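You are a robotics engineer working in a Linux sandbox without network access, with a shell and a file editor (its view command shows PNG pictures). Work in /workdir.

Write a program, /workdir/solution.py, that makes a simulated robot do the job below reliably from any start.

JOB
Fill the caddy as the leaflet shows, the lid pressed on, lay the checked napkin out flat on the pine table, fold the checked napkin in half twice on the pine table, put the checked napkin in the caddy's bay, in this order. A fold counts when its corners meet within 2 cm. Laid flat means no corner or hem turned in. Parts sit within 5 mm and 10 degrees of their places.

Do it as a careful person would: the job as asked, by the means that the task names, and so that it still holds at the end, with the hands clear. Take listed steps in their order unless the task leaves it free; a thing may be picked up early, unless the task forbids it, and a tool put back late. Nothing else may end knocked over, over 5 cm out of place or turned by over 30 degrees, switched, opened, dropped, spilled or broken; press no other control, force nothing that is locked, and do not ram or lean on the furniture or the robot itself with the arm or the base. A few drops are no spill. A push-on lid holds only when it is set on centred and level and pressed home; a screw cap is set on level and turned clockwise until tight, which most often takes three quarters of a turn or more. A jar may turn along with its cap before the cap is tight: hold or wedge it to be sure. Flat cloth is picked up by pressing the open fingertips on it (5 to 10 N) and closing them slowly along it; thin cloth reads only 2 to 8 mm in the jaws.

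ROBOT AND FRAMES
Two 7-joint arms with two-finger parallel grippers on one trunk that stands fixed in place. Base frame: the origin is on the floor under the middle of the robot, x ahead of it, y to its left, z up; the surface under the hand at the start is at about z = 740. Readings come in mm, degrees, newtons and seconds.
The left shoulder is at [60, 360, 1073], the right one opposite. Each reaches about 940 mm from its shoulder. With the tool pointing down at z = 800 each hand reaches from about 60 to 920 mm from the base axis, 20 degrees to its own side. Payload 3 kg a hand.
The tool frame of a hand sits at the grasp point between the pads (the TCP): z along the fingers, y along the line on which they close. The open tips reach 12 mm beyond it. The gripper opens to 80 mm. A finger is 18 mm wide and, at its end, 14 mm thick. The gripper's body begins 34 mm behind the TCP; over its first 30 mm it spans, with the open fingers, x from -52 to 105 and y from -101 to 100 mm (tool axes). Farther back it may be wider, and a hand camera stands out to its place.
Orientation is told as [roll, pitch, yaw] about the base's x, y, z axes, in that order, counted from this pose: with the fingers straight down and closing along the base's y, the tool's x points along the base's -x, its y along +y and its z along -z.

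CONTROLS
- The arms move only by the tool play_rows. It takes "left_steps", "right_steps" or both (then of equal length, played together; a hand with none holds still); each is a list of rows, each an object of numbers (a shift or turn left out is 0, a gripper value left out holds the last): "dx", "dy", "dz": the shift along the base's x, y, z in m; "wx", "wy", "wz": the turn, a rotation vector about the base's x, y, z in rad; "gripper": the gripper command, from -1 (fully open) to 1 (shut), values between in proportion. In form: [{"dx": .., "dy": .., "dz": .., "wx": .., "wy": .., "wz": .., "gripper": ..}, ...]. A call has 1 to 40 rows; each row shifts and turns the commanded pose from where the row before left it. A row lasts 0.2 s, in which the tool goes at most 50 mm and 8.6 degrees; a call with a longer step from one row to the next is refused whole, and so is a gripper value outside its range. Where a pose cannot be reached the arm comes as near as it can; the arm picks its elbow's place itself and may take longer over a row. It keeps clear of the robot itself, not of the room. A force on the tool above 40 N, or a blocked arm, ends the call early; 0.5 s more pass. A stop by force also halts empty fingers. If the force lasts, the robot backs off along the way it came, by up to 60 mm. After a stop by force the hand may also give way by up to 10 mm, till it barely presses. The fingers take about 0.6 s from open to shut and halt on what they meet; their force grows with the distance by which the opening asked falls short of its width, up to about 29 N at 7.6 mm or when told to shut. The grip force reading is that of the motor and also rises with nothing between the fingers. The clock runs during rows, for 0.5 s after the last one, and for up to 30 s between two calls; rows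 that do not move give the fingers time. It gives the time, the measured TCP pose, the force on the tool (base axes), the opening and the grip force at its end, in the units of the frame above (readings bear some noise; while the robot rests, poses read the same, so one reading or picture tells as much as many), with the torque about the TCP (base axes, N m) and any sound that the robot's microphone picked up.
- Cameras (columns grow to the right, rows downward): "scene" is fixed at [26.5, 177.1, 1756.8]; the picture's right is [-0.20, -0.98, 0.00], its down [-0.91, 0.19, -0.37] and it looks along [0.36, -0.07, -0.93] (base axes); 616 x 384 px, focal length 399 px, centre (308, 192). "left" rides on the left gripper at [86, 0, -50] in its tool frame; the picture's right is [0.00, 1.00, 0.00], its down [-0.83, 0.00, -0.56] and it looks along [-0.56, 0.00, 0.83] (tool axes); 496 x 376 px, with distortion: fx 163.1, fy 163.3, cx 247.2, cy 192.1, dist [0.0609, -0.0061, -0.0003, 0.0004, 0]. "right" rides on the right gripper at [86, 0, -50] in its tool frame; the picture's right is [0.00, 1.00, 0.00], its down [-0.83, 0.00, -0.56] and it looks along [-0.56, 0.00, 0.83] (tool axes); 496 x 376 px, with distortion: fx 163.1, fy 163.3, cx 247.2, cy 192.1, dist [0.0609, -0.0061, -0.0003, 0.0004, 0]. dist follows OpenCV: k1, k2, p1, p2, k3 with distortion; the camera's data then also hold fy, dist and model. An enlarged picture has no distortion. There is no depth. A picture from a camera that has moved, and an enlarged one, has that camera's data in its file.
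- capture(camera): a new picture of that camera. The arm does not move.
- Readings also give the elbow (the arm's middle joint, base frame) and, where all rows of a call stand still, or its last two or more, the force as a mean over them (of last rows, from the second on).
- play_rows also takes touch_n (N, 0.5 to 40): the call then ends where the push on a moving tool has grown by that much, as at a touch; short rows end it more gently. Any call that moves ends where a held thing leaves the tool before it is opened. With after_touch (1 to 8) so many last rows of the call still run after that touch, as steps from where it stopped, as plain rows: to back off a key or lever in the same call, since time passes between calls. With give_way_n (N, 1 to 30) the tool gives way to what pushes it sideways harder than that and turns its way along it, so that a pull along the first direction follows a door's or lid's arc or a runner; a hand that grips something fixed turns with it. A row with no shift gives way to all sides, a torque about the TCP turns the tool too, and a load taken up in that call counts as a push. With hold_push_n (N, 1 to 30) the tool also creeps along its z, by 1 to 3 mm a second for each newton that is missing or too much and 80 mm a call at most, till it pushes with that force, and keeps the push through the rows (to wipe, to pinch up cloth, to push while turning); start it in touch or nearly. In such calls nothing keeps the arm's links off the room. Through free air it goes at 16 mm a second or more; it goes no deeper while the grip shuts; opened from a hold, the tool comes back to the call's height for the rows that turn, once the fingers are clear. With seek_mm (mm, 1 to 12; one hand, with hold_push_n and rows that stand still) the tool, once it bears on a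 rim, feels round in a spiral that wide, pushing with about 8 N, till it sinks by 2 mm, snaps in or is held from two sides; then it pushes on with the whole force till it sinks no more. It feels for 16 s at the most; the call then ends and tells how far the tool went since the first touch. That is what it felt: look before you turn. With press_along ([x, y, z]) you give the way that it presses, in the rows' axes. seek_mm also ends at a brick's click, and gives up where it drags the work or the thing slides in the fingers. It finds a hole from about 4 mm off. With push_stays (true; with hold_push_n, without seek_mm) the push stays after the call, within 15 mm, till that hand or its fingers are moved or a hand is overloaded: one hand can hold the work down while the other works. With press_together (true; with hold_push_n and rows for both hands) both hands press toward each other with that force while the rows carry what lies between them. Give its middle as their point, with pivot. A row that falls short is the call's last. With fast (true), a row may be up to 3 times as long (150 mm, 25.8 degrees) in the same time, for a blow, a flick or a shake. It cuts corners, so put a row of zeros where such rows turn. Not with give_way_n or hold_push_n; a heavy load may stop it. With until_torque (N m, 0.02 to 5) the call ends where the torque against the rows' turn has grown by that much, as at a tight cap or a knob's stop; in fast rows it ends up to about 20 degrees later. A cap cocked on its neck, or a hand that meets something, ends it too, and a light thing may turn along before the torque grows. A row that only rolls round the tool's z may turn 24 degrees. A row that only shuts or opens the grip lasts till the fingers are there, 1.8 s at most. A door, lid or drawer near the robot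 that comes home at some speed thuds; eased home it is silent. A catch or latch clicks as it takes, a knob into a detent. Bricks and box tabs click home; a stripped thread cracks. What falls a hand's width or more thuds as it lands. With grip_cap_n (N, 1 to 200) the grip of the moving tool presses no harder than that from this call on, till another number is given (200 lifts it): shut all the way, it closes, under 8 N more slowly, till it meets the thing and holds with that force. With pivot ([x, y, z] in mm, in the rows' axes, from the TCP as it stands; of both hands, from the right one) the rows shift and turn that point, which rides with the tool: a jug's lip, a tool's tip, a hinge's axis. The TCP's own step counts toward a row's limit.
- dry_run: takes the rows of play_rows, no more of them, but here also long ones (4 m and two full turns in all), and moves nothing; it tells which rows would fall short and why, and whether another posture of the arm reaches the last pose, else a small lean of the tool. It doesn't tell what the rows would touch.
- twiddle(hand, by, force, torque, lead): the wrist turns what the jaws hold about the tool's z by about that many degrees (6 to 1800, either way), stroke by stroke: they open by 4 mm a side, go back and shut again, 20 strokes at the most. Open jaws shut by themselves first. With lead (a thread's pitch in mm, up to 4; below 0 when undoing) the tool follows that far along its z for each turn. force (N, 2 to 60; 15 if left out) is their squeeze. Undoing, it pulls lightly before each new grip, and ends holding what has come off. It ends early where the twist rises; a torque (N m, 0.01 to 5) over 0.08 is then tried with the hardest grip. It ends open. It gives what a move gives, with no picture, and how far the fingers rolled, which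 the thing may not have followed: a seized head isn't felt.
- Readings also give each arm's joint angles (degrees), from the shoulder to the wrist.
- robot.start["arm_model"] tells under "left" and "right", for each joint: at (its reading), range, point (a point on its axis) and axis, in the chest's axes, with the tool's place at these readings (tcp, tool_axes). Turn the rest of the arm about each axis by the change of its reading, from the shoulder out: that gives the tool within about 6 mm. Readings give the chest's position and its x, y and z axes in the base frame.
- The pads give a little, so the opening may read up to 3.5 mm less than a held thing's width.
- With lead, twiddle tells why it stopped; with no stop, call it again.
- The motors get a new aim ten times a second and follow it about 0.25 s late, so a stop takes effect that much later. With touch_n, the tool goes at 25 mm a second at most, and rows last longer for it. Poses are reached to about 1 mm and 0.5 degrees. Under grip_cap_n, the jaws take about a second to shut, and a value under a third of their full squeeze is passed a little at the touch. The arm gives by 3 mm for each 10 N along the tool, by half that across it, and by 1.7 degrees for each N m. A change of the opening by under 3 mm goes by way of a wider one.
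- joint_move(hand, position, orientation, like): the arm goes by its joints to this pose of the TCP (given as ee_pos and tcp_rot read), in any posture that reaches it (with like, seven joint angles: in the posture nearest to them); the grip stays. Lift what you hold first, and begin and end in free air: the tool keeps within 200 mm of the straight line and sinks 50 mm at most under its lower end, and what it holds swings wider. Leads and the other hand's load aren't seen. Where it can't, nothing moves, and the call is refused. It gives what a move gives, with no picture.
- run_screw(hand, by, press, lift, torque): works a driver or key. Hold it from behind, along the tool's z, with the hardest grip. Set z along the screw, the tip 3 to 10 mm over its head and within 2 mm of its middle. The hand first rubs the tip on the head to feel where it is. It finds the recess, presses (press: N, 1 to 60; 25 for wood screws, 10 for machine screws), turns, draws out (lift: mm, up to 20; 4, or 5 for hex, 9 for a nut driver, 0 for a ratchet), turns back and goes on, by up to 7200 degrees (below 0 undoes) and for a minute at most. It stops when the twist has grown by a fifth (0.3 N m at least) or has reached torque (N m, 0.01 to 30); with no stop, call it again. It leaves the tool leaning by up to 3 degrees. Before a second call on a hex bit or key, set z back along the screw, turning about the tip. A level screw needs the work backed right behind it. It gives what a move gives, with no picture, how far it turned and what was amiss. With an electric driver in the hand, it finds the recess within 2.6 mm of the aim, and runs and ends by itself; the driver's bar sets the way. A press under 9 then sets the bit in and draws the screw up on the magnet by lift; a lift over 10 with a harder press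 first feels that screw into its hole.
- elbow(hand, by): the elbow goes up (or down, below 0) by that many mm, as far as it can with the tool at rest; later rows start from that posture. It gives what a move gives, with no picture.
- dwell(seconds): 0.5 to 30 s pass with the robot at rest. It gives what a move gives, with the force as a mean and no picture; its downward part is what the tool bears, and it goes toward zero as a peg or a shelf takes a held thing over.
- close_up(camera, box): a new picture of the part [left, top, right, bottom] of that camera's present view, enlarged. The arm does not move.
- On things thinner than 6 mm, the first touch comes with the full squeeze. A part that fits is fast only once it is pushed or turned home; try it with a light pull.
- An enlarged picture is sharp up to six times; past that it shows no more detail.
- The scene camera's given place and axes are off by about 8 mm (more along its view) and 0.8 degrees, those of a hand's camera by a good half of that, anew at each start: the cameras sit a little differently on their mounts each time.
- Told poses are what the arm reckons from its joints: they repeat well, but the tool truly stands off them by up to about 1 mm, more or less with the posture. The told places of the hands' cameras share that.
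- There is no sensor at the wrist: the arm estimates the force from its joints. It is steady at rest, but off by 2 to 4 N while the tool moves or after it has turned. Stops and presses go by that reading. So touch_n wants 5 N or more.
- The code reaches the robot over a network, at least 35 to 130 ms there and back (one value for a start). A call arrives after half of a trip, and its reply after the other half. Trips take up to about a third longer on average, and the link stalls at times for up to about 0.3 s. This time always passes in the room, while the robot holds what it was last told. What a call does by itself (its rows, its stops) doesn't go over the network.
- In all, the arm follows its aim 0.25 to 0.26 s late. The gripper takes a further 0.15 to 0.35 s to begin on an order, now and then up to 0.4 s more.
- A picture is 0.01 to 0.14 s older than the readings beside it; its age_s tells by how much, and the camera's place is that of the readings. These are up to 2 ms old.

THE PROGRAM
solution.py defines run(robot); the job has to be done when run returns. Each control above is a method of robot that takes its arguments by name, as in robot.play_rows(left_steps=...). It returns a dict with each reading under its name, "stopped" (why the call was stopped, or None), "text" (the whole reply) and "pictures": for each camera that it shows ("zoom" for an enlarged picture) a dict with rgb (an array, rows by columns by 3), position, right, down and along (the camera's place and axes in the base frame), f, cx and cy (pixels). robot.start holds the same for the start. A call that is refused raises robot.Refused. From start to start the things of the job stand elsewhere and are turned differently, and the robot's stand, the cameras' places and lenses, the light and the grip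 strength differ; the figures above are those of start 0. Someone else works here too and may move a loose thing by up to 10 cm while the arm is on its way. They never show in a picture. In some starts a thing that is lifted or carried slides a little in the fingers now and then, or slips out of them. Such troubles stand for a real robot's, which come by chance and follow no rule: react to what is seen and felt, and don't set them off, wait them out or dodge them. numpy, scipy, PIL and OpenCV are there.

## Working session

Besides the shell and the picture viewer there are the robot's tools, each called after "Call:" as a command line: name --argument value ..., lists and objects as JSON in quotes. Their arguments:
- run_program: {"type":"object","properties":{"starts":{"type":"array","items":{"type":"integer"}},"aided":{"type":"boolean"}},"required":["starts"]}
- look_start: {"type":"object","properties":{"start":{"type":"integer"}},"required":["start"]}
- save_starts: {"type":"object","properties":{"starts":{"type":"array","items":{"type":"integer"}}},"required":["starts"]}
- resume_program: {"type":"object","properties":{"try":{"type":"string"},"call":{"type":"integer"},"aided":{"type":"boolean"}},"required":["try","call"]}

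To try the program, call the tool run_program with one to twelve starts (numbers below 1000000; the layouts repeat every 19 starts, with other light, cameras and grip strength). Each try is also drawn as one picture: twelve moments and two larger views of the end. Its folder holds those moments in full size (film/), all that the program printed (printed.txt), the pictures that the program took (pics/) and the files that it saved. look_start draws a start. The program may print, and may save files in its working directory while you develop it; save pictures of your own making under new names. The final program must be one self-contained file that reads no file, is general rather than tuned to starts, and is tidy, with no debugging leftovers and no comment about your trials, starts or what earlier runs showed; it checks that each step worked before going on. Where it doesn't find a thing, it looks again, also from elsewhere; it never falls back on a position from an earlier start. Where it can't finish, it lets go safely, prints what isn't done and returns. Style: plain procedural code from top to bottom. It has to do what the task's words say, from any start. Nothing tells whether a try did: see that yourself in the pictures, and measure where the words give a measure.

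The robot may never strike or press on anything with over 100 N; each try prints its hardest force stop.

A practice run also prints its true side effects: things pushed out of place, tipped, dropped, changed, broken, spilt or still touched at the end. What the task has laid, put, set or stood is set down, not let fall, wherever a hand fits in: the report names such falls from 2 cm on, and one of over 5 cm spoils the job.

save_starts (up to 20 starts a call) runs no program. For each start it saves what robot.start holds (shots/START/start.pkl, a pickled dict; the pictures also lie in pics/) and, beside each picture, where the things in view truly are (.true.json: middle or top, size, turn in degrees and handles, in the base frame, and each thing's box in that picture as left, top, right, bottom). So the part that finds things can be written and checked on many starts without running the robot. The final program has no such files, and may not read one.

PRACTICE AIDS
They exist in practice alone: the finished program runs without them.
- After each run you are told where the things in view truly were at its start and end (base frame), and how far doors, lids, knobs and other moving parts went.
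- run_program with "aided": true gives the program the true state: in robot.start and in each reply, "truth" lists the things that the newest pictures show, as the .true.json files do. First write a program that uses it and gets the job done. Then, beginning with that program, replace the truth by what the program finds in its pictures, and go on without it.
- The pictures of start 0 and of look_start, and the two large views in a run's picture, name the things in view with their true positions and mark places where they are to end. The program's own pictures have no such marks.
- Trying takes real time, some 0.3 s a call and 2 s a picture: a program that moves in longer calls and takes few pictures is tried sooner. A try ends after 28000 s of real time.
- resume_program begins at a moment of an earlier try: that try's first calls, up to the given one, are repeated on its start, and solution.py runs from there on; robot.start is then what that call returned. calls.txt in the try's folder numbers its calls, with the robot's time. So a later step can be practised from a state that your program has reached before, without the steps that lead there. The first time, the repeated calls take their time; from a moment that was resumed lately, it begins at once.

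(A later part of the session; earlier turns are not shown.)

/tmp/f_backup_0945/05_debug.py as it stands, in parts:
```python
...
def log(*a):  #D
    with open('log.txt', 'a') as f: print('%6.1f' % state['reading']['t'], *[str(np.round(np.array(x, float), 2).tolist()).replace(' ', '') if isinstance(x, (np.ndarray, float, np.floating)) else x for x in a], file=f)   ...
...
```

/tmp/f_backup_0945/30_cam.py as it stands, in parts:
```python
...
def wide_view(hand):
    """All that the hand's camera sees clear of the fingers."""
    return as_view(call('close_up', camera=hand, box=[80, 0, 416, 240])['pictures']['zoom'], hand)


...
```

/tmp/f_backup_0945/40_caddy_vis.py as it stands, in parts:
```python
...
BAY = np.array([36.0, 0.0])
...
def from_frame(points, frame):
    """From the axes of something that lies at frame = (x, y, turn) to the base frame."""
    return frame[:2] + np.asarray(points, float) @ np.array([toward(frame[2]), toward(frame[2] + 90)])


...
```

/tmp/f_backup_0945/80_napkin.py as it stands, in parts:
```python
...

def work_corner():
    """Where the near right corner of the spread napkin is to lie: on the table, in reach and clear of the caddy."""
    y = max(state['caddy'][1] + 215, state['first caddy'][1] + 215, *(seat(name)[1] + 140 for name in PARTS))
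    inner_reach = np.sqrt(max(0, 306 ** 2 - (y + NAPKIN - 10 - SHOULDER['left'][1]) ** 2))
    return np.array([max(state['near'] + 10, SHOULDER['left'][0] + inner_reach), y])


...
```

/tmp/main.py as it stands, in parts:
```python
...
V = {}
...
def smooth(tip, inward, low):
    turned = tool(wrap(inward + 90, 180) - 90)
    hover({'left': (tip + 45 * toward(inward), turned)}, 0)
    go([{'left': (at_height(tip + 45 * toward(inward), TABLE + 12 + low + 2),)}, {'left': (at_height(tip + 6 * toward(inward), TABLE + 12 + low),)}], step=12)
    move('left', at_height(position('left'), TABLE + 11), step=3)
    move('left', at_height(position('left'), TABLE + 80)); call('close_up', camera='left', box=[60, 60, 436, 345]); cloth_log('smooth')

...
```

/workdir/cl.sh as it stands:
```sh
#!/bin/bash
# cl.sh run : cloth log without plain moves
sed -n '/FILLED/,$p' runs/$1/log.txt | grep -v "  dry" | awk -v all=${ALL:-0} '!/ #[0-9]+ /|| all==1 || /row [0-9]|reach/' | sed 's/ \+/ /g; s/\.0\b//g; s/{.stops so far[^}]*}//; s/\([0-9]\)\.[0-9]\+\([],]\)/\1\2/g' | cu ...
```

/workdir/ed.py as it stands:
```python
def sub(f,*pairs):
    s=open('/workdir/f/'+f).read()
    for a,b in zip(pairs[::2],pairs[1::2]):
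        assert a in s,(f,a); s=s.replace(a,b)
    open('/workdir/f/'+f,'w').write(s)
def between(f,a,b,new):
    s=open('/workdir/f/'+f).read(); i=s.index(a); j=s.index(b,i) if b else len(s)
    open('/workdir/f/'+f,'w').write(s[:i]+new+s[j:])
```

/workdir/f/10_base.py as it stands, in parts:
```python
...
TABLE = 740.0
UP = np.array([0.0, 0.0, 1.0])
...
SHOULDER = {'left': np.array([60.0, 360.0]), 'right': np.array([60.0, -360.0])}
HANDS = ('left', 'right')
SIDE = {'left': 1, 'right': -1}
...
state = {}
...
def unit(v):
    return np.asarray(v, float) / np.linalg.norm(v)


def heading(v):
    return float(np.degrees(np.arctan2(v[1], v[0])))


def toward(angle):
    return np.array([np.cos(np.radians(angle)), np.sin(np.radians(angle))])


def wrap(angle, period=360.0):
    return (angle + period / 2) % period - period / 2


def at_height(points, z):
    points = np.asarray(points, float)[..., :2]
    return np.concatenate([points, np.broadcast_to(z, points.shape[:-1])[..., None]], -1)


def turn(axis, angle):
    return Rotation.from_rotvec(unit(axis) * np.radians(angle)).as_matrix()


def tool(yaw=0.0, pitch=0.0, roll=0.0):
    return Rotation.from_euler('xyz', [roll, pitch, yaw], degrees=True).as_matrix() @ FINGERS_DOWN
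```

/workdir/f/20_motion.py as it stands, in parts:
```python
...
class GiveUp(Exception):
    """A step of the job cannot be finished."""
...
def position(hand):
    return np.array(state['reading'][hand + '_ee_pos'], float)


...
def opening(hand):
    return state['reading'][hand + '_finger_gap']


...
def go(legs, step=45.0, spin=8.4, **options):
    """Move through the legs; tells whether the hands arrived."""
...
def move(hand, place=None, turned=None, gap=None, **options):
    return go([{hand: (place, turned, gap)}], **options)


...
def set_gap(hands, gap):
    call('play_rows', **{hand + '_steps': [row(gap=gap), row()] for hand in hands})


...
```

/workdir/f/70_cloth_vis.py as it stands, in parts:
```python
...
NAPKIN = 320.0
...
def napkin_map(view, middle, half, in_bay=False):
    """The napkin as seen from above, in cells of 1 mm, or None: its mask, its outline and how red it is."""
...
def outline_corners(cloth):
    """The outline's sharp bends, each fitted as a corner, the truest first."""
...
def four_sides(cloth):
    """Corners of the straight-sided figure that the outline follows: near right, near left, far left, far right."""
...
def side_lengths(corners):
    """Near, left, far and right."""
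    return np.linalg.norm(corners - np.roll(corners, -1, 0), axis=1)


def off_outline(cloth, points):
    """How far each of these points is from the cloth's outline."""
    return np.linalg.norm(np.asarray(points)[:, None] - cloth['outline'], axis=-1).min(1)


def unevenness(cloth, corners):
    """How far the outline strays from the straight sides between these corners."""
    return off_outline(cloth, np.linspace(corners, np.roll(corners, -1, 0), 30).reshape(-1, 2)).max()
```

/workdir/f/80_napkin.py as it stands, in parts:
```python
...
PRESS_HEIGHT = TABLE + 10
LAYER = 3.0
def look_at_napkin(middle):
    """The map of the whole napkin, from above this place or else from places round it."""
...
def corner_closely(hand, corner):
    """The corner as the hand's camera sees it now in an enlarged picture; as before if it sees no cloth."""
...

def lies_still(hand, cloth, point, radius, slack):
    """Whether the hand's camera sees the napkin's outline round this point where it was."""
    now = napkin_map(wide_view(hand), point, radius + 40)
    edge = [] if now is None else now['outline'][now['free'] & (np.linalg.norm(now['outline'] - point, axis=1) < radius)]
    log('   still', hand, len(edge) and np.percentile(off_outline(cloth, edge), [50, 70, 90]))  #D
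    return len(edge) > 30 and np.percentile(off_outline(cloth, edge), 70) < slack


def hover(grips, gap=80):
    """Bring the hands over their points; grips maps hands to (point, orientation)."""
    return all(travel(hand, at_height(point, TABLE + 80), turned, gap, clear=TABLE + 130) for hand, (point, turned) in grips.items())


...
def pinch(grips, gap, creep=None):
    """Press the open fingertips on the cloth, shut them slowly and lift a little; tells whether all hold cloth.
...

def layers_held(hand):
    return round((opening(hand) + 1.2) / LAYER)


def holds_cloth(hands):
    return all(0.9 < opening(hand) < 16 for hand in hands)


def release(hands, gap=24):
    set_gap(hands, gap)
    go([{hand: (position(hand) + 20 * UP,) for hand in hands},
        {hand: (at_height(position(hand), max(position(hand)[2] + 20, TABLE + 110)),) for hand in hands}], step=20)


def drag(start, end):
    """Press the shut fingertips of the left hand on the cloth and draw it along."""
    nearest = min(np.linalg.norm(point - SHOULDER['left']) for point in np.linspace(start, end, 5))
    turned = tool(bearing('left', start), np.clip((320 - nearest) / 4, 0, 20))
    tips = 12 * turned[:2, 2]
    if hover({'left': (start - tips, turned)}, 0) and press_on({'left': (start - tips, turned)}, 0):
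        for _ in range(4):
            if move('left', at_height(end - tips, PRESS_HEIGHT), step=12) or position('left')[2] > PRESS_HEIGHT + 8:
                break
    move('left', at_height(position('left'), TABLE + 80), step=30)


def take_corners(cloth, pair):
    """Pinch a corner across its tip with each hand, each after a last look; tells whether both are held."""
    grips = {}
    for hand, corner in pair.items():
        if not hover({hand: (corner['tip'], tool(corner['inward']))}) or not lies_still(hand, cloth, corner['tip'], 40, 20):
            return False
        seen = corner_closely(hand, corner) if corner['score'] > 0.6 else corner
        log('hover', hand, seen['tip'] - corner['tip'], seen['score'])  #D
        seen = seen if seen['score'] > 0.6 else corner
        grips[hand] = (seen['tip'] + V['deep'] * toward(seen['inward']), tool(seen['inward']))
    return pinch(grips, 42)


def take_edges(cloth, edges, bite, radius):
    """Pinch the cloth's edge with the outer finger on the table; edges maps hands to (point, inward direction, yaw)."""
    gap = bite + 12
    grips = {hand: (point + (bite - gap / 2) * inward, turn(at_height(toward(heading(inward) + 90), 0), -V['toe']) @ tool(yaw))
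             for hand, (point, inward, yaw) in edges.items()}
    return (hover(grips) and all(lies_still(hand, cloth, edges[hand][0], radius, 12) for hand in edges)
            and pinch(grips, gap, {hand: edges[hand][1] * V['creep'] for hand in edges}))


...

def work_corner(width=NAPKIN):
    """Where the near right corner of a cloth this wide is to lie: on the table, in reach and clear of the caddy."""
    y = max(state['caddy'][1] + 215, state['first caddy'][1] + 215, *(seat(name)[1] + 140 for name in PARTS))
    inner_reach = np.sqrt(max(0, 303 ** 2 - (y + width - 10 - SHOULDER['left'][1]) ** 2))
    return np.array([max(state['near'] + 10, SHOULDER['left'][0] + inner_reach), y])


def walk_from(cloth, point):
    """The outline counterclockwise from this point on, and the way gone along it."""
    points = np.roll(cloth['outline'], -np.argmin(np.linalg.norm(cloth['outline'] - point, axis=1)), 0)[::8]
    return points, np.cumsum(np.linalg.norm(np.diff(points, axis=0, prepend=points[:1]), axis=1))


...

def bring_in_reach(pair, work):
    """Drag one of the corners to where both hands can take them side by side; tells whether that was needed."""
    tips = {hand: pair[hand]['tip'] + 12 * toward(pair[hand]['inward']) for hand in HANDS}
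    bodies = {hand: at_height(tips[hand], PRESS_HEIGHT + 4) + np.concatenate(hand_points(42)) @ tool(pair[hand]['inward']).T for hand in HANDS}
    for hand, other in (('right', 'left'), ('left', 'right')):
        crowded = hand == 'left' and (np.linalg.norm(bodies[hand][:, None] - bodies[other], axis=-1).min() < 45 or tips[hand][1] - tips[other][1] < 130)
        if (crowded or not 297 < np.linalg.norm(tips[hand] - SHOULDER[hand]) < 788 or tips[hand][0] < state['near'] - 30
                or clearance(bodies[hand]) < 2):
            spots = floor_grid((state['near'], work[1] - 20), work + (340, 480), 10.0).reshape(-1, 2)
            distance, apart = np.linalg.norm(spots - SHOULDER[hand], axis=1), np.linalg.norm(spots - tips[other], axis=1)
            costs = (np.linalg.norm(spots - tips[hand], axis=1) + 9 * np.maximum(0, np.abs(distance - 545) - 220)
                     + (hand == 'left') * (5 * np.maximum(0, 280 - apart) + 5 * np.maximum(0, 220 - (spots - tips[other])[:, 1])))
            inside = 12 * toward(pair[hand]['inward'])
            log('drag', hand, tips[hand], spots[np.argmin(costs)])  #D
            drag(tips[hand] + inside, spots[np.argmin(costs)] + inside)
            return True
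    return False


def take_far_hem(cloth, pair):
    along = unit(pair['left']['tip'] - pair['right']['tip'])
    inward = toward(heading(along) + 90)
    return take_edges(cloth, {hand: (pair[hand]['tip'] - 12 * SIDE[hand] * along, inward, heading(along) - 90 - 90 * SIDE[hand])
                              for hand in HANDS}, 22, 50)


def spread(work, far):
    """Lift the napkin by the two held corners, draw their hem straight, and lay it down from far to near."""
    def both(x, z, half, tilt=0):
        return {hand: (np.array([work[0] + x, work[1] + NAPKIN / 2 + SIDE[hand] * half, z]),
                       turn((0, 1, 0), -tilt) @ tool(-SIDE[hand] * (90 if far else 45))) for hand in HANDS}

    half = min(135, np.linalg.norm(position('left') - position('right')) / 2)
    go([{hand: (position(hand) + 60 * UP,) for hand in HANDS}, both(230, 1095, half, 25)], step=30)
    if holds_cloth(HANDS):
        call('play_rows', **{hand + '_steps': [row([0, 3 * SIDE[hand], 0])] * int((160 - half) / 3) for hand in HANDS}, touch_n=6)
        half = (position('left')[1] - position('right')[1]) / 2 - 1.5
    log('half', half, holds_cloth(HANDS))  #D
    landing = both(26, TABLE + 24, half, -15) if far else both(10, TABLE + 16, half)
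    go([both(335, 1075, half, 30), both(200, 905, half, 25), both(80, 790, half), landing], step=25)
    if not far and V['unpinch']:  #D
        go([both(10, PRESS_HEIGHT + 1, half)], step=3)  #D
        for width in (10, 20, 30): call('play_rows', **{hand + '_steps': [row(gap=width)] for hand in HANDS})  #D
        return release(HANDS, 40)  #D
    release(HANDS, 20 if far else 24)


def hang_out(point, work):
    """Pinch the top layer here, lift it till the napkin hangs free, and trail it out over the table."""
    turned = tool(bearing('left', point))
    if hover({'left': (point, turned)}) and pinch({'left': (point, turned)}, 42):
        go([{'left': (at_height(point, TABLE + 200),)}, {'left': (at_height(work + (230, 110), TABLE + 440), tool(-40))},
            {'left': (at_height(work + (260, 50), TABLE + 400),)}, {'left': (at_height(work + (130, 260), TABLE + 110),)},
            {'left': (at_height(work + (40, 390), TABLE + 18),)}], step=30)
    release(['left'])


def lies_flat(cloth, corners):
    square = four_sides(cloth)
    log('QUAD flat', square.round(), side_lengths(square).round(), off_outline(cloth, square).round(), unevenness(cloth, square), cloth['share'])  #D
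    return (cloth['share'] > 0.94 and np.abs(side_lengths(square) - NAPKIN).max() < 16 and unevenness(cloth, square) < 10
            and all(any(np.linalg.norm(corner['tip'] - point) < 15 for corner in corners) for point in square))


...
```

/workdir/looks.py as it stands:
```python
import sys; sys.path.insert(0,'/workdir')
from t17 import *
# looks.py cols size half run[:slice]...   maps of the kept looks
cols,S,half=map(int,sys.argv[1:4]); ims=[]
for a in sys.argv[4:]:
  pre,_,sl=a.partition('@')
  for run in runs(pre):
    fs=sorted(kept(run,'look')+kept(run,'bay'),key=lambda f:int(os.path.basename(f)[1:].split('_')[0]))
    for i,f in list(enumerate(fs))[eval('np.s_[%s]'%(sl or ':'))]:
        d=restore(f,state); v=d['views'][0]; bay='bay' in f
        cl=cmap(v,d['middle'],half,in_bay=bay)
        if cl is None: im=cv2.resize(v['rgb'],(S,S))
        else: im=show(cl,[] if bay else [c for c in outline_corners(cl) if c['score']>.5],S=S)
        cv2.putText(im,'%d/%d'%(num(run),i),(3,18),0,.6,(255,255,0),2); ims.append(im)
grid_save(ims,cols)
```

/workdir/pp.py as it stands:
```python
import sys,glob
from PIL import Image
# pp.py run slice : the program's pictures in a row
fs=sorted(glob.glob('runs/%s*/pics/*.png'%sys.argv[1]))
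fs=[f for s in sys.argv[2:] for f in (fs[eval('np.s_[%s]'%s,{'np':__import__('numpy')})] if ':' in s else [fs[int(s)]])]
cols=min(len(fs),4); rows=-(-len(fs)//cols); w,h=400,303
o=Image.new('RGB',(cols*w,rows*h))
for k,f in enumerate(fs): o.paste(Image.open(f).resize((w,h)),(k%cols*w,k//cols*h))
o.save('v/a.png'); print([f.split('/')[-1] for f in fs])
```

```bash
cd /workdir; for r in 027 028; do W=150 ./cl.sh ${r}_start58 | grep -v elbow; done; python3 pp.py 027 -13 -11 -10 -9 -7 -6 -5 -1; cp v/a.png v/b.png;  python3 pp.py 028 -8 -7 -5 -1; python3 -c "
from PIL import Image
a,b=Image.open('v/b.png'),Image.open('v/a.png'); o=Image.new('RGB',(1600,909)); o.paste(a,(0,0)); o.paste(b,(0,606)); o.save('v/a.png')"
```

```text
 87 FILLED 0
 88.6 TRUE look [[666,405,749],[676,86,741],[367,72,743],[357,388,755]] 0.95 755
 88.6 QUAD flat [[371,66],[352,393],[670,410],[675,91]] [328,319,320,305] [4,1,3,2] 4.51 0.99
 97.4 #59 row 1 (left hand): force passed its limit at 40 N (the readings are from after the stop) 
 97.4 TRUE smooth [[666,405,749],[676,86,741],[367,72,743],[349,393,740]] 0.96 751
 103.6 #62 {'left hand out of reach, approached as far as the arm can': 'row 1', 'stops so far': '1, the hardest at 40 N'}
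 108.3 TRUE smooth [[667,406,748],[676,86,741],[367,72,743],[350,392,747]] 0.96 751
 112.7 TRUE look [[667,406,748],[676,86,741],[367,72,743],[350,392,747]] 0.96 751
 112.7 QUAD flat [[371,66],[349,393],[671,410],[675,91]] [328,322,320,306] [3,1,2,2] 3.18 0.99
 120.8 #71 R[521,157,871][-0,-0,93] F[-0,-1,2] g80 j30,40,21 {'right hand out of reach, approached as far as the arm can': 'row 17 (row 17: the arm wo
 121.8 #72 R[522,157,914][0,0,93] F[0,1,-1] g80 j29,37,22 {'right hand out of reach, approached as far as the arm can': 'row 2 (row 2: the arm would m
 121.8 joint move right [521,160,820]
 121.8 refused joint_move it found no way there; nothing moved
 149.4 pinch [2, 2]
 150.9 TRUE held [[598,397,748],[598,79,741],[443,72,742],[414,389,748]] 0.53 848
 150.9 [2, 2]
 152.8 TRUE held [[559,382,763],[617,98,781],[601,94,770],[537,374,764]] 0.09 930
 152.8 [2, 2]
 167.6 TRUE look [[562,393,747],[564,74,744],[571,77,745],[535,348,741]] 0.47 767
 167.6 QUAD fold1 [[412,78],[412,366],[576,397],[571,74]] [288,167,323,159] [1,4,11,3] 11.44 0.48
 191 #110 L[494,228,754][-0,0,-0] F[-2,-3,5] g6.8 j34,26,-12 row 2 (left hand): the held thing left the tool 
 195.4 pinch [4]
 196.8 TRUE held [[554,330,756],[569,153,743],[574,157,742],[520,295,741]] 0.27 854
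 196.8 [4]
 198.6 TRUE held [[546,284,763],[560,253,779],[558,258,777],[514,257,763]] 0.07 932
 198.6 [4]
 207.4 TRUE look [[552,257,751],[544,227,743],[567,239,741],[514,228,741]] 0.24 772
 207.4 QUAD fold2 [[413,99],[393,241],[564,263],[574,99]] [144,173,164,161] [0,3,11,4] 11.02 0.25
 87 FILLED 1
 88.6 TRUE look [[666,405,749],[676,86,741],[367,72,743],[357,388,755]] 0.95 755
 88.6 QUAD flat [[371,66],[352,394],[670,410],[675,91]] [328,319,319,306] [4,1,2,1] 4.7 0.99
 120.7 pinch [2]
 122.2 TRUE held [[629,371,746],[643,135,741],[401,109,742],[389,347,754]] 0.55 838
 122.2 [2]
 124.1 TRUE held [[630,327,741],[650,204,741],[536,165,741],[509,309,741]] 0.17 923
 124.1 [2]
 134.3 TRUE look [[585,318,746],[595,204,743],[513,158,741],[479,303,741]] 0.26 777
 134.3 QUAD fold1 [[366,216],[497,363],[553,331],[577,119]] [197,64,214,232] [36,12,10,22] 35.52 0.27
 155.2 #92 L[499,256,755][0,-0,-16] F[-4,-3,3] g12 j45,29,-24 row 2 (left hand): the held thing left the tool {'stopped in row 2 (left hand)': 'the he
 158.4 #94 L[500,257,755][0,-0,-16] F[-2,-3,4] g6 j45,29,-24 row 2 (left hand): the held thing left the tool {'stopped in row 2 (left hand)': 'the hel
 162.4 pinch [4]
 163.8 TRUE held [[576,276,798],[582,257,808],[524,173,741],[524,252,742]] 0.16 856
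 163.8 [4]
 165.6 TRUE held [[585,303,882],[579,277,880],[494,218,741],[536,274,825]] 0.13 941
 165.6 [4]
 174.4 TRUE look [[546,114,743],[550,86,745],[480,141,740],[522,152,755]] 0.2 789
 174.4 QUAD fold2 [[397,41],[357,180],[521,209],[551,55]] [145,167,156,154] [29,40,6,3] 39.54 0.21
['072_zoom.png', '086_zoom.png', '088_zoom.png', '089_zoom.png', '116_zoom.png', '124_zoom.png', '125_zoom.png', '155_zoom.png']
['094_zoom.png', '096_zoom.png', '104_zoom.png', '135_zoom.png']
```

View /workdir/v/a.png

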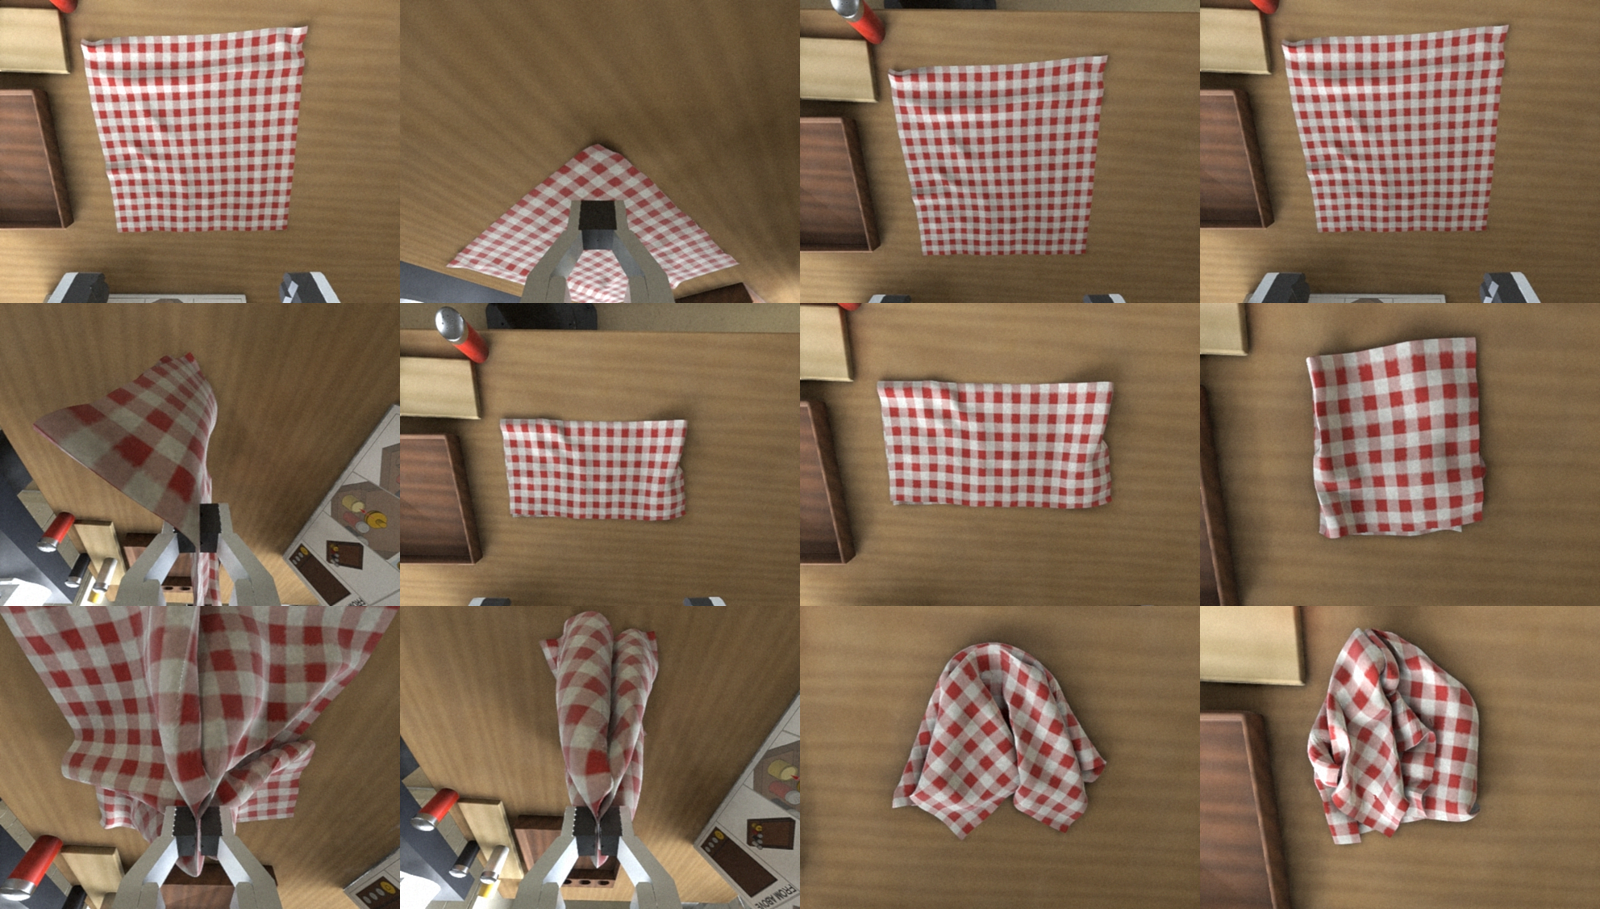

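```bash
cd /workdir && python3 looks.py 6 266 220 020_start72@:6 020_start71@:6 020_start70@:3 020_start69@:3 020_start66@:3 020_start68@:3; for r in 72 71; do ./cl.sh 020_start$r | grep "corners\|pair\|drag\|pinch\|still" | cut -c1-150 | head -24; done
```

```text
 26.2 FILLED 15 {'rounds': 6, 'unpinch': 1, 'deep': 20, 'toe': 2, 'bite2': 32}
 30.8 corners 391,335>-60:93/10 558,173>102:92/11 499,107>114:81/00 527,332>-89:69/11
 30.8 pair 1 False [391,335] [499,107]
 35.8 still left [0,1,1]
 41.6 still right [2,3,3]
 58.6 pinch [0, 2]
 68.4 corners 385,340>-61:93/10 558,175>101:91/11
 68.4 pair 0 False [385,340] [491,125]
 72.3 still left [1,1,1]
 76.9 still right [2,2,3]
 94.5 pinch [2, 2]
 136.8 corners 640,137>126:94/01 354,454>-47:74/00 351,166>49:44/00
 136.8 pair 0 False [354,454] [353,159]
 155.7 pinch [2]
 169.2 corners 532,230>142:89/01 605,410>-172:85/00 463,221>60:51/10
 169.2 pair 0 False [376,551] [431,281]
 173.3 still left 0
 180.7 corners 533,230>141:90/01 605,409>-173:85/00 465,220>62:52/10
 180.7 pair 0 False [377,550] [435,276]
 185.6 still left 0
 190.6 corners 532,230>140:89/01 606,409>-173:86/00 465,220>62:53/10
 190.6 pair 0 False [378,551] [435,276]
 194.9 still left 0
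 26.7 FILLED 14 {'rounds': 6, 'unpinch': 0, 'deep': 14, 'toe': 2, 'bite2': 32}
 30.9 corners 453,410>-69:91/10 431,361>9:63/01 651,345>178:41/00 575,397>-71:43/10 540,227>76:36/00
 30.9 pair 0 False [453,410] [578,244]
 30.9 drag right [576,256] [546,224]
 41.3 corners 464,401>-86:93/10 573,375>-80:83/11 500,188>80:66/00 595,225>138:57/01 638,335>-172:58/10
 41.3 pair 0 False [464,401] [508,199]
 41.3 drag left [465,389] [446,484]
 53.4 corners 447,496>-88:93/10 588,395>-104:64/01 410,459>-11:60/01 592,204>122:56/11 641,332>174:43/00
 53.4 pair 1 False [410,459] [592,204]
 57.5 still left [3,4,5]
 62.4 still right [5,9,12]
 81.5 pinch [2, 1]
 107.4 corners 642,287>177:91/11 433,483>-79:52/10
 107.4 pair 1 True [433,483] [642,287]
 107.4 drag right [630,288] [576,204]
 119 corners 595,197>161:91/11 383,452>-33:47/00 470,482>-112:41/00
 119 pair 0 False [396,450] [382,170]
 123 still left [10,14,19]
 127.4 still right [2,3,3]
 146 pinch [2, 1]
 167.5 corners 613,232>172:93/11 438,480>-98:65/10 373,54>90:45/01
 167.5 pair 1 True [438,480] [613,232]
 167.5 drag right [601,233] [576,204]
```

View /workdir/v/a.png

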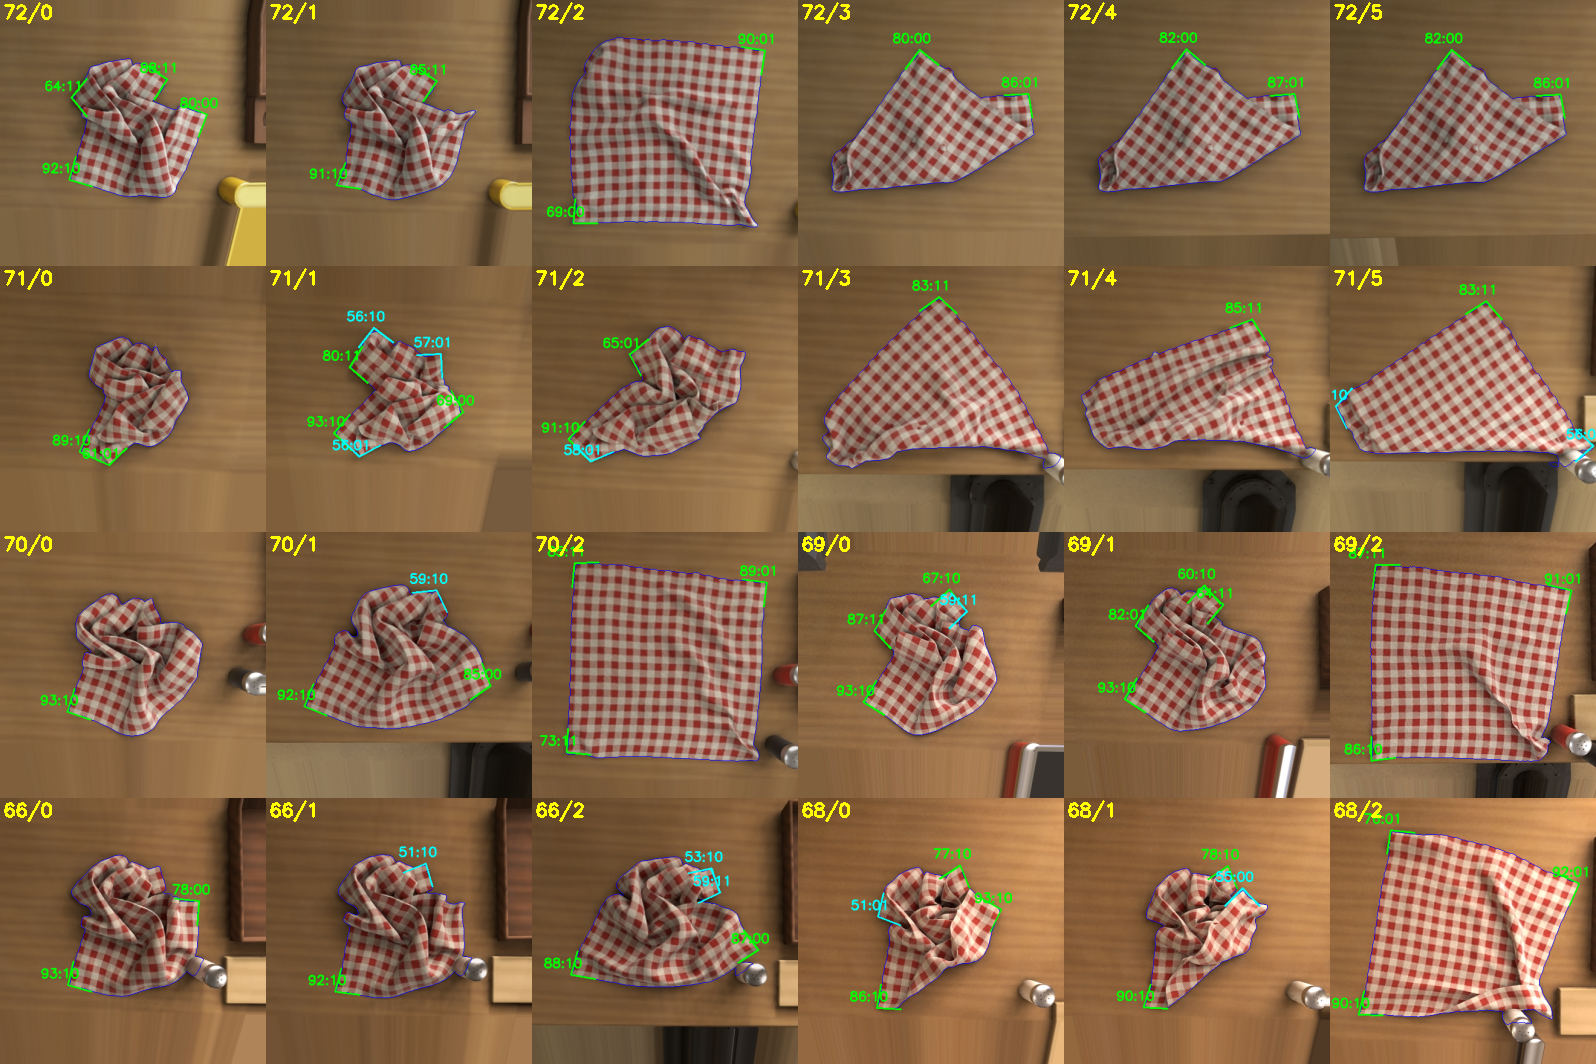

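```bash
cd /workdir && ALL=1 W=330 ./cl.sh 027_start58 | sed -n '4,24p'; ./cl.sh 020_start71 | grep "TRUE" | head -8
```

```text
 88.6 QUAD flat [[371,66],[352,393],[670,410],[675,91]] [328,319,320,305] [4,1,3,2] 4.51 0.99
 91.9 #56 L[384,364,819][-0,-0,-42] F[-1,-2,1] g0 j53,0,-53 
 94.6 #57 L[356,387,756][0,-0,-42] F[-0,-3,2] g0 j17,18,-5 
 95.6 #58 L[356,387,753][0,-0,-42] F[-2,-4,16] g0 j16,19,-4 
 97.4 #59 row 1 (left hand): force passed its limit at 40 N (the readings are from after the stop) 
 97.4 TRUE smooth [[666,405,749],[676,86,741],[367,72,743],[349,393,740]] 0.96 751
 102.4 #61 L[640,377,820][0,0,-131] F[1,0,1] g0 j36,35,-37 
 102.4 elbow left [36,36,-38,118,36,37,-157] [281, 258, 1291]
 103.6 #62 {'left hand out of reach, approached as far as the arm can': 'row 1', 'stops so far': '1, the hardest at 40 N'}
 103.6 elbow left [20,30,-21,120,19,32,-147] [282, 309, 1306]
 106.2 #63 L[666,405,755][0,0,-131] F[-0,0,1] g0 j13,41,-17 
 107.3 #64 L[666,404,753][0,0,-131] F[-0,-0,5] g0 j13,42,-17 
 108.3 #65 L[666,405,817][0,0,-132] F[0,1,0] g0 j15,34,-19 
 108.3 TRUE smooth [[667,406,748],[676,86,741],[367,72,743],[350,392,747]] 0.96 751
 112.7 #67 L[556,233,1040][0,14,0] F[-3,-4,1] g79.8 j50,5,-38 
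 112.7 TRUE look [[667,406,748],[676,86,741],[367,72,743],[350,392,747]] 0.96 751
 112.7 QUAD flat [[371,66],[349,393],[671,410],[675,91]] [328,322,320,306] [3,1,2,2] 3.18 0.99
 116.7 #70 L[511,320,819][0,-0,-86] F[-1,0,1] g79.8 j40,17,-31 
 120.8 #71 R[521,157,871][-0,-0,93] F[-0,-1,2] g80 j30,40,21 {'right hand out of reach, approached as far as the arm can': 'row 17 (row 17: the arm would meet the other arm; short by 4 mm and 1 degrees)', 'stops so far': '1, the hardest at 40 N'}
 121.8 #72 R[522,157,914][0,0,93] F[0,1,-1] g80 j29,37,22 {'right hand out of reach, approached as far as the arm can': 'row 2 (row 2: the arm would meet the other arm; short by 23 mm and 0 degrees)', 'stops so far': '1, the hardest at 40 N'}
 121.8 joint move right [521,160,820]
 30.9 TRUE look [[576,342,741],[618,285,780],[543,241,741],[453,407,741]] 0.22 806
 41.3 TRUE look [[576,342,741],[589,236,777],[510,222,741],[464,399,741]] 0.24 783
 53.4 TRUE look [[575,344,741],[589,205,750],[450,277,741],[446,494,741]] 0.34 802
 107.4 TRUE look [[640,288,741],[380,115,757],[541,360,741],[408,481,741]] 0.53 792
 119 TRUE look [[594,197,741],[371,117,749],[542,360,742],[467,482,741]] 0.48 789
 167.5 TRUE look [[611,232,741],[369,65,750],[529,318,741],[439,479,741]] 0.57 765
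```

```bash
cd /workdir && cp -r f /tmp/f_backup_1225 && python3 - <<'E'
from ed import *
F='f/80_napkin.py'
between(F,'def layers_held(hand):','def holds_cloth(hands):','')
between(F,'def lies_still(','def hover(','''def lies_still(hand, cloth, point, radius, slack):
    """Whether the hand's camera sees the napkin's outline round this point where it was."""
    now = napkin_map(wide_view(hand), point, radius + 40)
    edge = [] if now is None else now['outline'][now['free'] & (np.linalg.norm(now['outline'] - point, axis=1) < radius)]
    log('   still', hand, len(edge), len(edge) and np.percentile(off_outline(cloth, edge), [50, 70, 90]))  #D
    return len(edge) > 30 and np.percentile(off_outline(cloth, edge), 70 if radius < 100 else 88) < slack


''')
sub(F,"V['deep']","14")
sub(F,"-V['toe']","-2")
sub(F,"edges[hand][1] * V['creep']","edges[hand][1]")
between(F,'def walk_from(','def bring_in_reach(','''def walk_from(cloth, point, sense=1):
    """The outline from this point on, counterclockwise if sense is 1, and the way gone along it."""
    points = np.roll(cloth['outline'], -np.argmin(np.linalg.norm(cloth['outline'] - point, axis=1)), 0)
    points = np.concatenate([points[:1], points[1:][::sense][7::8]])
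    return points, np.cumsum(np.linalg.norm(np.diff(points, axis=0, prepend=points[:1]), axis=1))


def stand_in(cloth, tip, inward):
    """A point of the outline that is to be pinched like a corner."""
    close = cloth['outline'][np.linalg.norm(cloth['outline'] - tip, axis=1) < 45]
    inside = unit(close.mean(0) - tip + 0.05 * (cloth['middle'] - tip))
    return {'tip': tip + 14 * (inside - toward(inward)) + 4 * inside, 'edge': tip, 'inward': inward, 'score': 0.0}


def hem_end(cloth, corner, sense, corners):
    """The other end of the hem that leaves this corner, how likely it is a true corner, and how straight the hem is."""
    points, walked = walk_from(cloth, corner['tip'], sense)
    chords = np.linalg.norm(points - corner['tip'], axis=1)
    ends = []
    for other in corners:
        at, way = np.argmin(np.linalg.norm(points - other['tip'], axis=1)), heading(other['tip'] - corner['tip'])
        first, second = (corner, other)[::sense]
        if (abs(walked[at] - NAPKIN) < 45 and (second['dyed'] == [first['dyed'][1], 1 - first['dyed'][0]]).all()
                and max(abs(wrap(corner['inward'] - way - 25 * sense)), abs(wrap(other['inward'] - way - 155 * sense))) < 60):
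            ends.append((other, other['score'] - abs(walked[at] - NAPKIN) / 200, chords[at] / walked[at]))
    at = np.argmax(np.where((walked > 220) & (walked < NAPKIN + 15), chords - 0.7 * np.maximum(0, walked - NAPKIN + 20), 0))
    straight = chords[at] / max(walked[at], 1)
    passed = any(np.linalg.norm(points[4:at - 4] - other['tip'], axis=1).min(initial=99) < 12 for other in corners if other['score'] > 0.7)
    ends.append((stand_in(cloth, points[at], heading(corner['tip'] - points[at]) - 30 * sense), 0.3 * straight * (1 + straight ** 8) * (1 - 0.8 * passed), straight))
    return max(ends, key=lambda end: end[1])


def hem_pairs(cloth, corners):
    """Ways to take a hem by its two ends: (merit, whether it is turned over from the far side, the ends by hand)."""
    tip = cloth['outline'][np.argmax(cloth['outline'] @ toward(135))]
    pairs = []
    for corner in corners + [dict(stand_in(cloth, tip, -50), dyed=np.array([2, 2]))]:
        for sense in (1, -1):
            other, likely, straight = hem_end(cloth, corner, sense, corners)
            first, second = (corner, other)[::sense]
            way = heading(second['tip'] - first['tip'])
            far = -15 < way < 135
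            if straight > 0.9 if far else -150 < way < -30:
                pair = dict(zip(HANDS, (second, first) if far else (first, second)))
                beyond = sum(max(0, np.linalg.norm(pair[hand]['tip'] - SHOULDER[hand]) - 790) for hand in HANDS)
                pairs.append((max(corner['score'], 0.45) ** 2 * likely * (1 + 0.5 * far) / (1 + beyond / 60), far, pair))
    return sorted(pairs, key=lambda pair: -pair[0])


''')
between(F,'def take_far_hem(','def spread(','''def take_far_hem(cloth, pair):
    ends = {hand: pair[hand].get('edge', pair[hand]['tip']) for hand in HANDS}
    along = unit(ends['left'] - ends['right'])
    inward = toward(heading(along) + 90)
    return take_edges(cloth, {hand: (ends[hand] - 14 * SIDE[hand] * along, inward, heading(along) - 90 - 90 * SIDE[hand])
                              for hand in HANDS}, 22, 50)


''')
between(F,"    if not far and V['unpinch']:  #D",'def hang_out(','''    set_gap(HANDS, 20 if far else 24)
    if far:
        go([both(-15, TABLE + 23, half, -15)], step=12)
    withdraw(HANDS)


''')
between(F,'def release(hands, gap=24):','def drag(','''def withdraw(hands):
    go([{hand: (position(hand) + 20 * UP,) for hand in hands},
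        {hand: (at_height(position(hand), max(position(hand)[2] + 20, TABLE + 110)),) for hand in hands}], step=20)


def release(hands):
    set_gap(hands, 24)
    withdraw(hands)


''')
s=open(F).read(); s=s[:s.index('def lies_flat(')]
s+='''def smooth(tip, inward, start, layers=1):
    """Stroke the shut fingertips of the left hand outward over a corner, just above the cloth, and press its tip down."""
    turned = tool(wrap(inward + 60, 180) - 60)
    height = PRESS_HEIGHT + 3 + LAYER * layers
    if hover({'left': (tip + start * toward(inward), turned)}, 0):
        go([{'left': (at_height(tip + start * toward(inward), height + 1),)}, {'left': (at_height(tip + 8 * toward(inward), height),)}], step=12)
        move('left', at_height(position('left'), PRESS_HEIGHT + 1), step=3)
    for _ in range(2):
        if move('left', at_height(position('left'), TABLE + 80)):
            break


def has_shape(cloth, sides, slack):
    """Whether the outline is a rectangle with these sides: the near one and the left one."""
    square = four_sides(cloth)
    log('QUAD', sides, square.round(), side_lengths(square).round(), off_outline(cloth, square).round(), unevenness(cloth, square), cloth['share'])  #D
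    return (np.abs(side_lengths(square) - np.tile(sides, 2)).max() < slack and unevenness(cloth, square) < 0.7 * slack
            and abs(np.linalg.norm(square[0] - square[2]) - np.linalg.norm(square[1] - square[3])) < 1.5 * slack)


def lay_flat(middle):
    """Spread the napkin until it is seen to lie flat at the work place; gives its map."""
    work, spreads, smoothed = work_corner(), 0, False
    chance = np.random.default_rng(1)
    for _ in range(16):
        cloth = look_at_napkin(middle)
        middle, square = cloth['middle'], four_sides(cloth)
        corners = [corner_closely('left', corner) for corner in outline_corners(cloth)[:5] if corner['score'] > 0.35]
        log('corners', *['%d,%d>%d:%d/%d%d' % (*c['tip'], c['inward'], 100 * c['score'], *c['dyed']) for c in corners])  #D
        corners = [corner for corner in corners if corner['score'] > 0.55]
        if cloth['share'] > 0.9 and np.linalg.norm(square[:2] - work - [[0, 0], [0, NAPKIN]], axis=1).max() < 45:
            scores = [max([corner['score'] for corner in corners if np.linalg.norm(corner['tip'] - tip) < 12], default=0) for tip in square]
            log('scores', np.array(scores))  #D
            if has_shape(cloth, (NAPKIN, NAPKIN), 15) and min(scores) > (0.55 if smoothed else 0.84):
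                return cloth
            if not smoothed and np.abs(side_lengths(square) - NAPKIN).max() < 17:
                for tip, score, missing in zip(square, scores, off_outline(cloth, square)):
                    if score <= 0.84:
                        smooth(tip, heading(middle - tip), 40 + 2 * missing)
                smoothed = True
                continue
        pairs = hem_pairs(cloth, corners)
        log('pairs', *['%d%s:%d,%d-%d,%d' % (100 * m, 'nf'[int(f)], *p['left']['tip'], *p['right']['tip']) for m, f, p in pairs[:4]])  #D
        if not pairs or spreads >= 3 and cloth['share'] < 0.8:
            hang_out(middle + 0.8 * (cloth['outline'][np.argmax(cloth['outline'] @ toward(135))] - middle), work)
            middle, spreads = work + (150, 220), 0
            continue
        _, far, pair = max(pairs, key=lambda pair: pair[0] * chance.uniform(1, 1 + max(0, spreads - 1)))
        if bring_in_reach(pair, work, far):
            continue
        if take_far_hem(cloth, pair) if far else take_corners(cloth, pair):
            spread(work, far)
            middle, spreads, smoothed = work + NAPKIN / 2, spreads + 1, False
        else:
            release(HANDS)
    raise GiveUp('the napkin does not lie flat')


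# ---------------------------------------------------------------- folding and stowing

SHAPES = ((NAPKIN, NAPKIN), (NAPKIN, NAPKIN / 2), (NAPKIN / 2, NAPKIN / 2))


def fold(cloth, folds):
    """Pinch the napkin on its middle line, lift it till its halves hang side by side, and lay them down together.

    The first fold leaves its back toward the robot, the second toward the bay."""
    work = work_corner()
    if folds == 1:
        offsets, gap, facing, ends = {'left': 135, 'right': -135}, 56, 0, work + (230, NAPKIN / 2)
    else:
        offsets, gap, facing, ends = {'left': 0}, 80, 90, np.array([from_frame(BAY, state['caddy'])[0], work[1] + 205])
    square = np.roll(four_sides(cloth), 1 - folds, 0)
    line = np.append(square.mean(0), heading(square[1] + square[2] - square[0] - square[3]) - 90)
    grips = {hand: (from_frame((0, offset), line), tool(line[2] - 90 * SIDE[hand])) for hand, offset in offsets.items()}

    def leg(along, height, tilt):
        return {hand: (at_height(from_frame((along, offset), np.append(ends, facing)), TABLE + height),
                       turn(at_height(toward(facing - 90), 0), tilt) @ tool(facing - 90 * SIDE[hand])) for hand, offset in offsets.items()}

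    if not (hover(grips) and all(lies_still(hand, cloth, line[:2], 260, 14) for hand in grips)
            and pinch(grips, gap) and all(opening(hand) > 3.4 * (folds - 1) for hand in grips)):
        return release(grips)
    top = 215 - gap / 2
    go([{hand: (at_height(point, TABLE + top),) for hand, (point, _) in grips.items()}, leg(0, top, 10), leg(0, top - 15, 10),
        leg(-40, top - 50, 10), leg(-95, 65, 15), leg(40 - top, 22 + 4 * folds, 15)], step=20)
    log('laid', [opening(hand) for hand in grips])  #D
    set_gap(grips, 20)
    go([leg(-182, 16 + 6 * folds, 10)], step=15)
    withdraw(grips)
    state['napkin'] = ends - 80 * toward(facing)


def stow(cloth):
    """Take the folded napkin by its back and draw it over the wall into the bay."""
    square = four_sides(cloth)
    start = (square[0] + square[3]) / 2
    along = unit((square[1] + square[2]) / 2 - start)
    bay, way = from_frame(BAY, state['caddy']), toward(90 + wrap(state['caddy'][2], 90))
    level = tool(heading(way) - 90)
    leaning = turn(at_height(toward(heading(way) - 90), 0), -12) @ level
    done = take_edges(cloth, {'left': (start, along, heading(along) - 90)}, 32, 120) and go(
        [{'left': (at_height(start - 10 * along, TABLE + 50),)}, {'left': (at_height(bay + 150 * way, TABLE + 62), level)},
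         {'left': (at_height(bay + 60 * way, TABLE + 62), leaning)}, {'left': (at_height(bay - 25 * way, TABLE + 45),)},
         {'left': (at_height(bay - 56 * way, TABLE + 29),)}], step=15)
    release(['left'])
    return done
'''
open(F,'w').write(s)
sub(F,'def work_corner(width=NAPKIN):\n    """Where the near right corner of a cloth this wide is to lie','def work_corner():\n    """Where the napkin\'s near right corner is to lie')
sub(F,'(y + width - 10','(y + NAPKIN - 10')
sub(F,'def bring_in_reach(pair, work):','def bring_in_reach(pair, work, far):')
sub(F,"< 45 or tips[hand][1] - tips[other][1] < 130)","< 45 or tips[hand][1] - tips[other][1] < 130) and not far")
E
grep -n "V\[" f/*.py; cat t20.py | head -40; cat t17.py | head -60
```

```text
f/80_napkin.py:122:        grips[hand] = (seen['tip'] + V['deep'] * toward(seen['inward']), tool(seen['inward']))
f/80_napkin.py:129:    grips = {hand: (point + (bite - gap / 2) * inward, turn(at_height(toward(heading(inward) + 90), 0), -V['toe']) @ tool(yaw))
f/80_napkin.py:132:            and pinch(grips, gap, {hand: edges[hand][1] * V['creep'] for hand in edges}))
f/80_napkin.py:223:    if not far and V['unpinch']:  #D
f/80_napkin.py:250:    for _ in range(V['rounds']):
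f/80_napkin.py:285:    bite = 22 if layers == 1 else V['bite2']
import sys; sys.path.insert(0,'/workdir')
from t17 import *
import solution as S
ims=[]
for run in runs('019')+runs('018')+runs('017')+runs('016')+runs('015')+runs('014'):
    fs=sorted(kept(run,'look'))
    if not fs or num(run)%19 in [i for i,_ in ims]: continue
    d=restore(fs[0],state); S.state.update(state); v=d['views'][0]
    cl=cmap(v,d['middle'],200); o=cl['outline'].astype(float)
    area=(o[:,0]*np.roll(o[:,1],-1)-o[:,1]*np.roll(o[:,0],-1)).sum()/2
    cs=sorted([c for c in outline_corners(cl) if c['score']>.5],key=lambda c:-c['score'])
    pairs=S.hem_pairs(cl,cs); _,far,pair=max(pairs,key=lambda p:p[0],default=(0,False,S.rough_pair(cl,cs)))
    im=show(cl,cs,S=400); P=lambda p: tuple((399-(p-cl['low'])[::-1]).astype(int).tolist())
    for h in pair:
        c=pair[h]; g=c['tip']+14*toward(c['inward']); cv2.line(im,P(g-21*toward(c['inward']+90)),P(g+21*toward(c['inward']+90)),(255,0,255),4)
    for c in d['state']['truth']['checked napkin']['own_corners']: cv2.circle(im,P(np.array(c[:2])),5,(0,0,255),-1)
    cv2.putText(im,'%d %s'%(num(run)%19,'true' if pairs else 'rough'),(3,28),0,1,(255,255,0),2); ims.append((num(run)%19,cv2.resize(im,(260,260),interpolation=cv2.INTER_AREA)))
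print(area,[i for i,_ in ims]); grid_save([im for _,im in sorted(ims,key=lambda x:x[0])],5)
from t7 import *
use('70')
def show(cl,corners,S=256,half=None):
    im=cl['im'].copy(); cv2.polylines(im,[(cl['outline']-cl['low'])[:,::-1].astype(np.int32)],True,(0,0,255),1)
    im=np.ascontiguousarray(im[::-1,::-1]); n=len(im)
    P=lambda p: tuple((n-1-(p-cl['low'])[::-1]).astype(int).tolist())
    for c in corners:
        if c['score']<0.3: continue
        col=(0,255,0) if c['score']>0.6 else (0,255,255)
        for s in (-1,1): cv2.line(im,P(c['tip']),P(c['tip']+40*toward(c['inward']+s*(45+c['frame'][3]))),col,2)
        cv2.putText(im,'%d:%d%d'%(c['score']*100,*c['dyed']),P(c['tip']+[12,45]),0,0.8*n/500,col,2)
    return cv2.resize(im,(S,S),interpolation=cv2.INTER_AREA)
def cmap(v,mid,half,**k):
    cl=napkin_map(v,np.asarray(mid,float),half,**k)
    if cl: cl['im']=sample(v,project(v,at_height(floor_grid(cl['low'],cl['low']+2*half,1.),CLOTH_TOP)),np.ascontiguousarray(v['rgb']))[0]
    return cl
def grid_save(ims,cols,f='v/a.png'):
    while len(ims)%cols: ims.append(ims[0]*0)
    cv2.imwrite(f,np.vstack([np.hstack(ims[i:i+cols]) for i in range(0,len(ims),cols)])[...,::-1])
if __name__=='__main__':
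    out=''
    for run in runs('010')+runs('011')+runs('012'):
        d=restore(kept(run,'survey')[0],state); out+=' %.0f'%(table_edge(d['views'])-truth(num(run))['pine table']['top'][0]+390)
    print(out); print({s:truth(s)['pine table']['top'][:2] for s in range(19)})
    ims=[]; done=set()
    for run in runs('008')+runs('006')+runs('007'):
        s=num(run)
        if s in done: continue
        done.add(s); f=zooms(run)[0]; j=json.load(open(f[:-4]+'.json')); j['rgb']=cv2.imread(f)[...,::-1]; T=truth(s)
        state.update(mount={'left':np.zeros(6)},caddy=np.array([*T['supper caddy']['centre'][:2],90 if s!=15 else 0]))
        t=time.time(); cl=cmap(as_view(j,'left'),T['checked napkin']['centre'],170); cs=outline_corners(cl); im=show(cl,cs); cv2.putText(im,str(s),(3,20),0,.7,(255,255,0),2); ims.append(im)
    print(time.time()-t); grid_save(ims,5)Traceback (most recent call last):
  File "<stdin>", line 3, in <module>
  File "/workdir/ed.py", line 7, in between
    s=open('/workdir/f/'+f).read(); i=s.index(a); j=s.index(b,i) if b else len(s)
      ~~~~^^^^^^^^^^^^^^^^^
FileNotFoundError: [Errno 2] No such file or directory: '/workdir/f/f/80_napkin.py'
```

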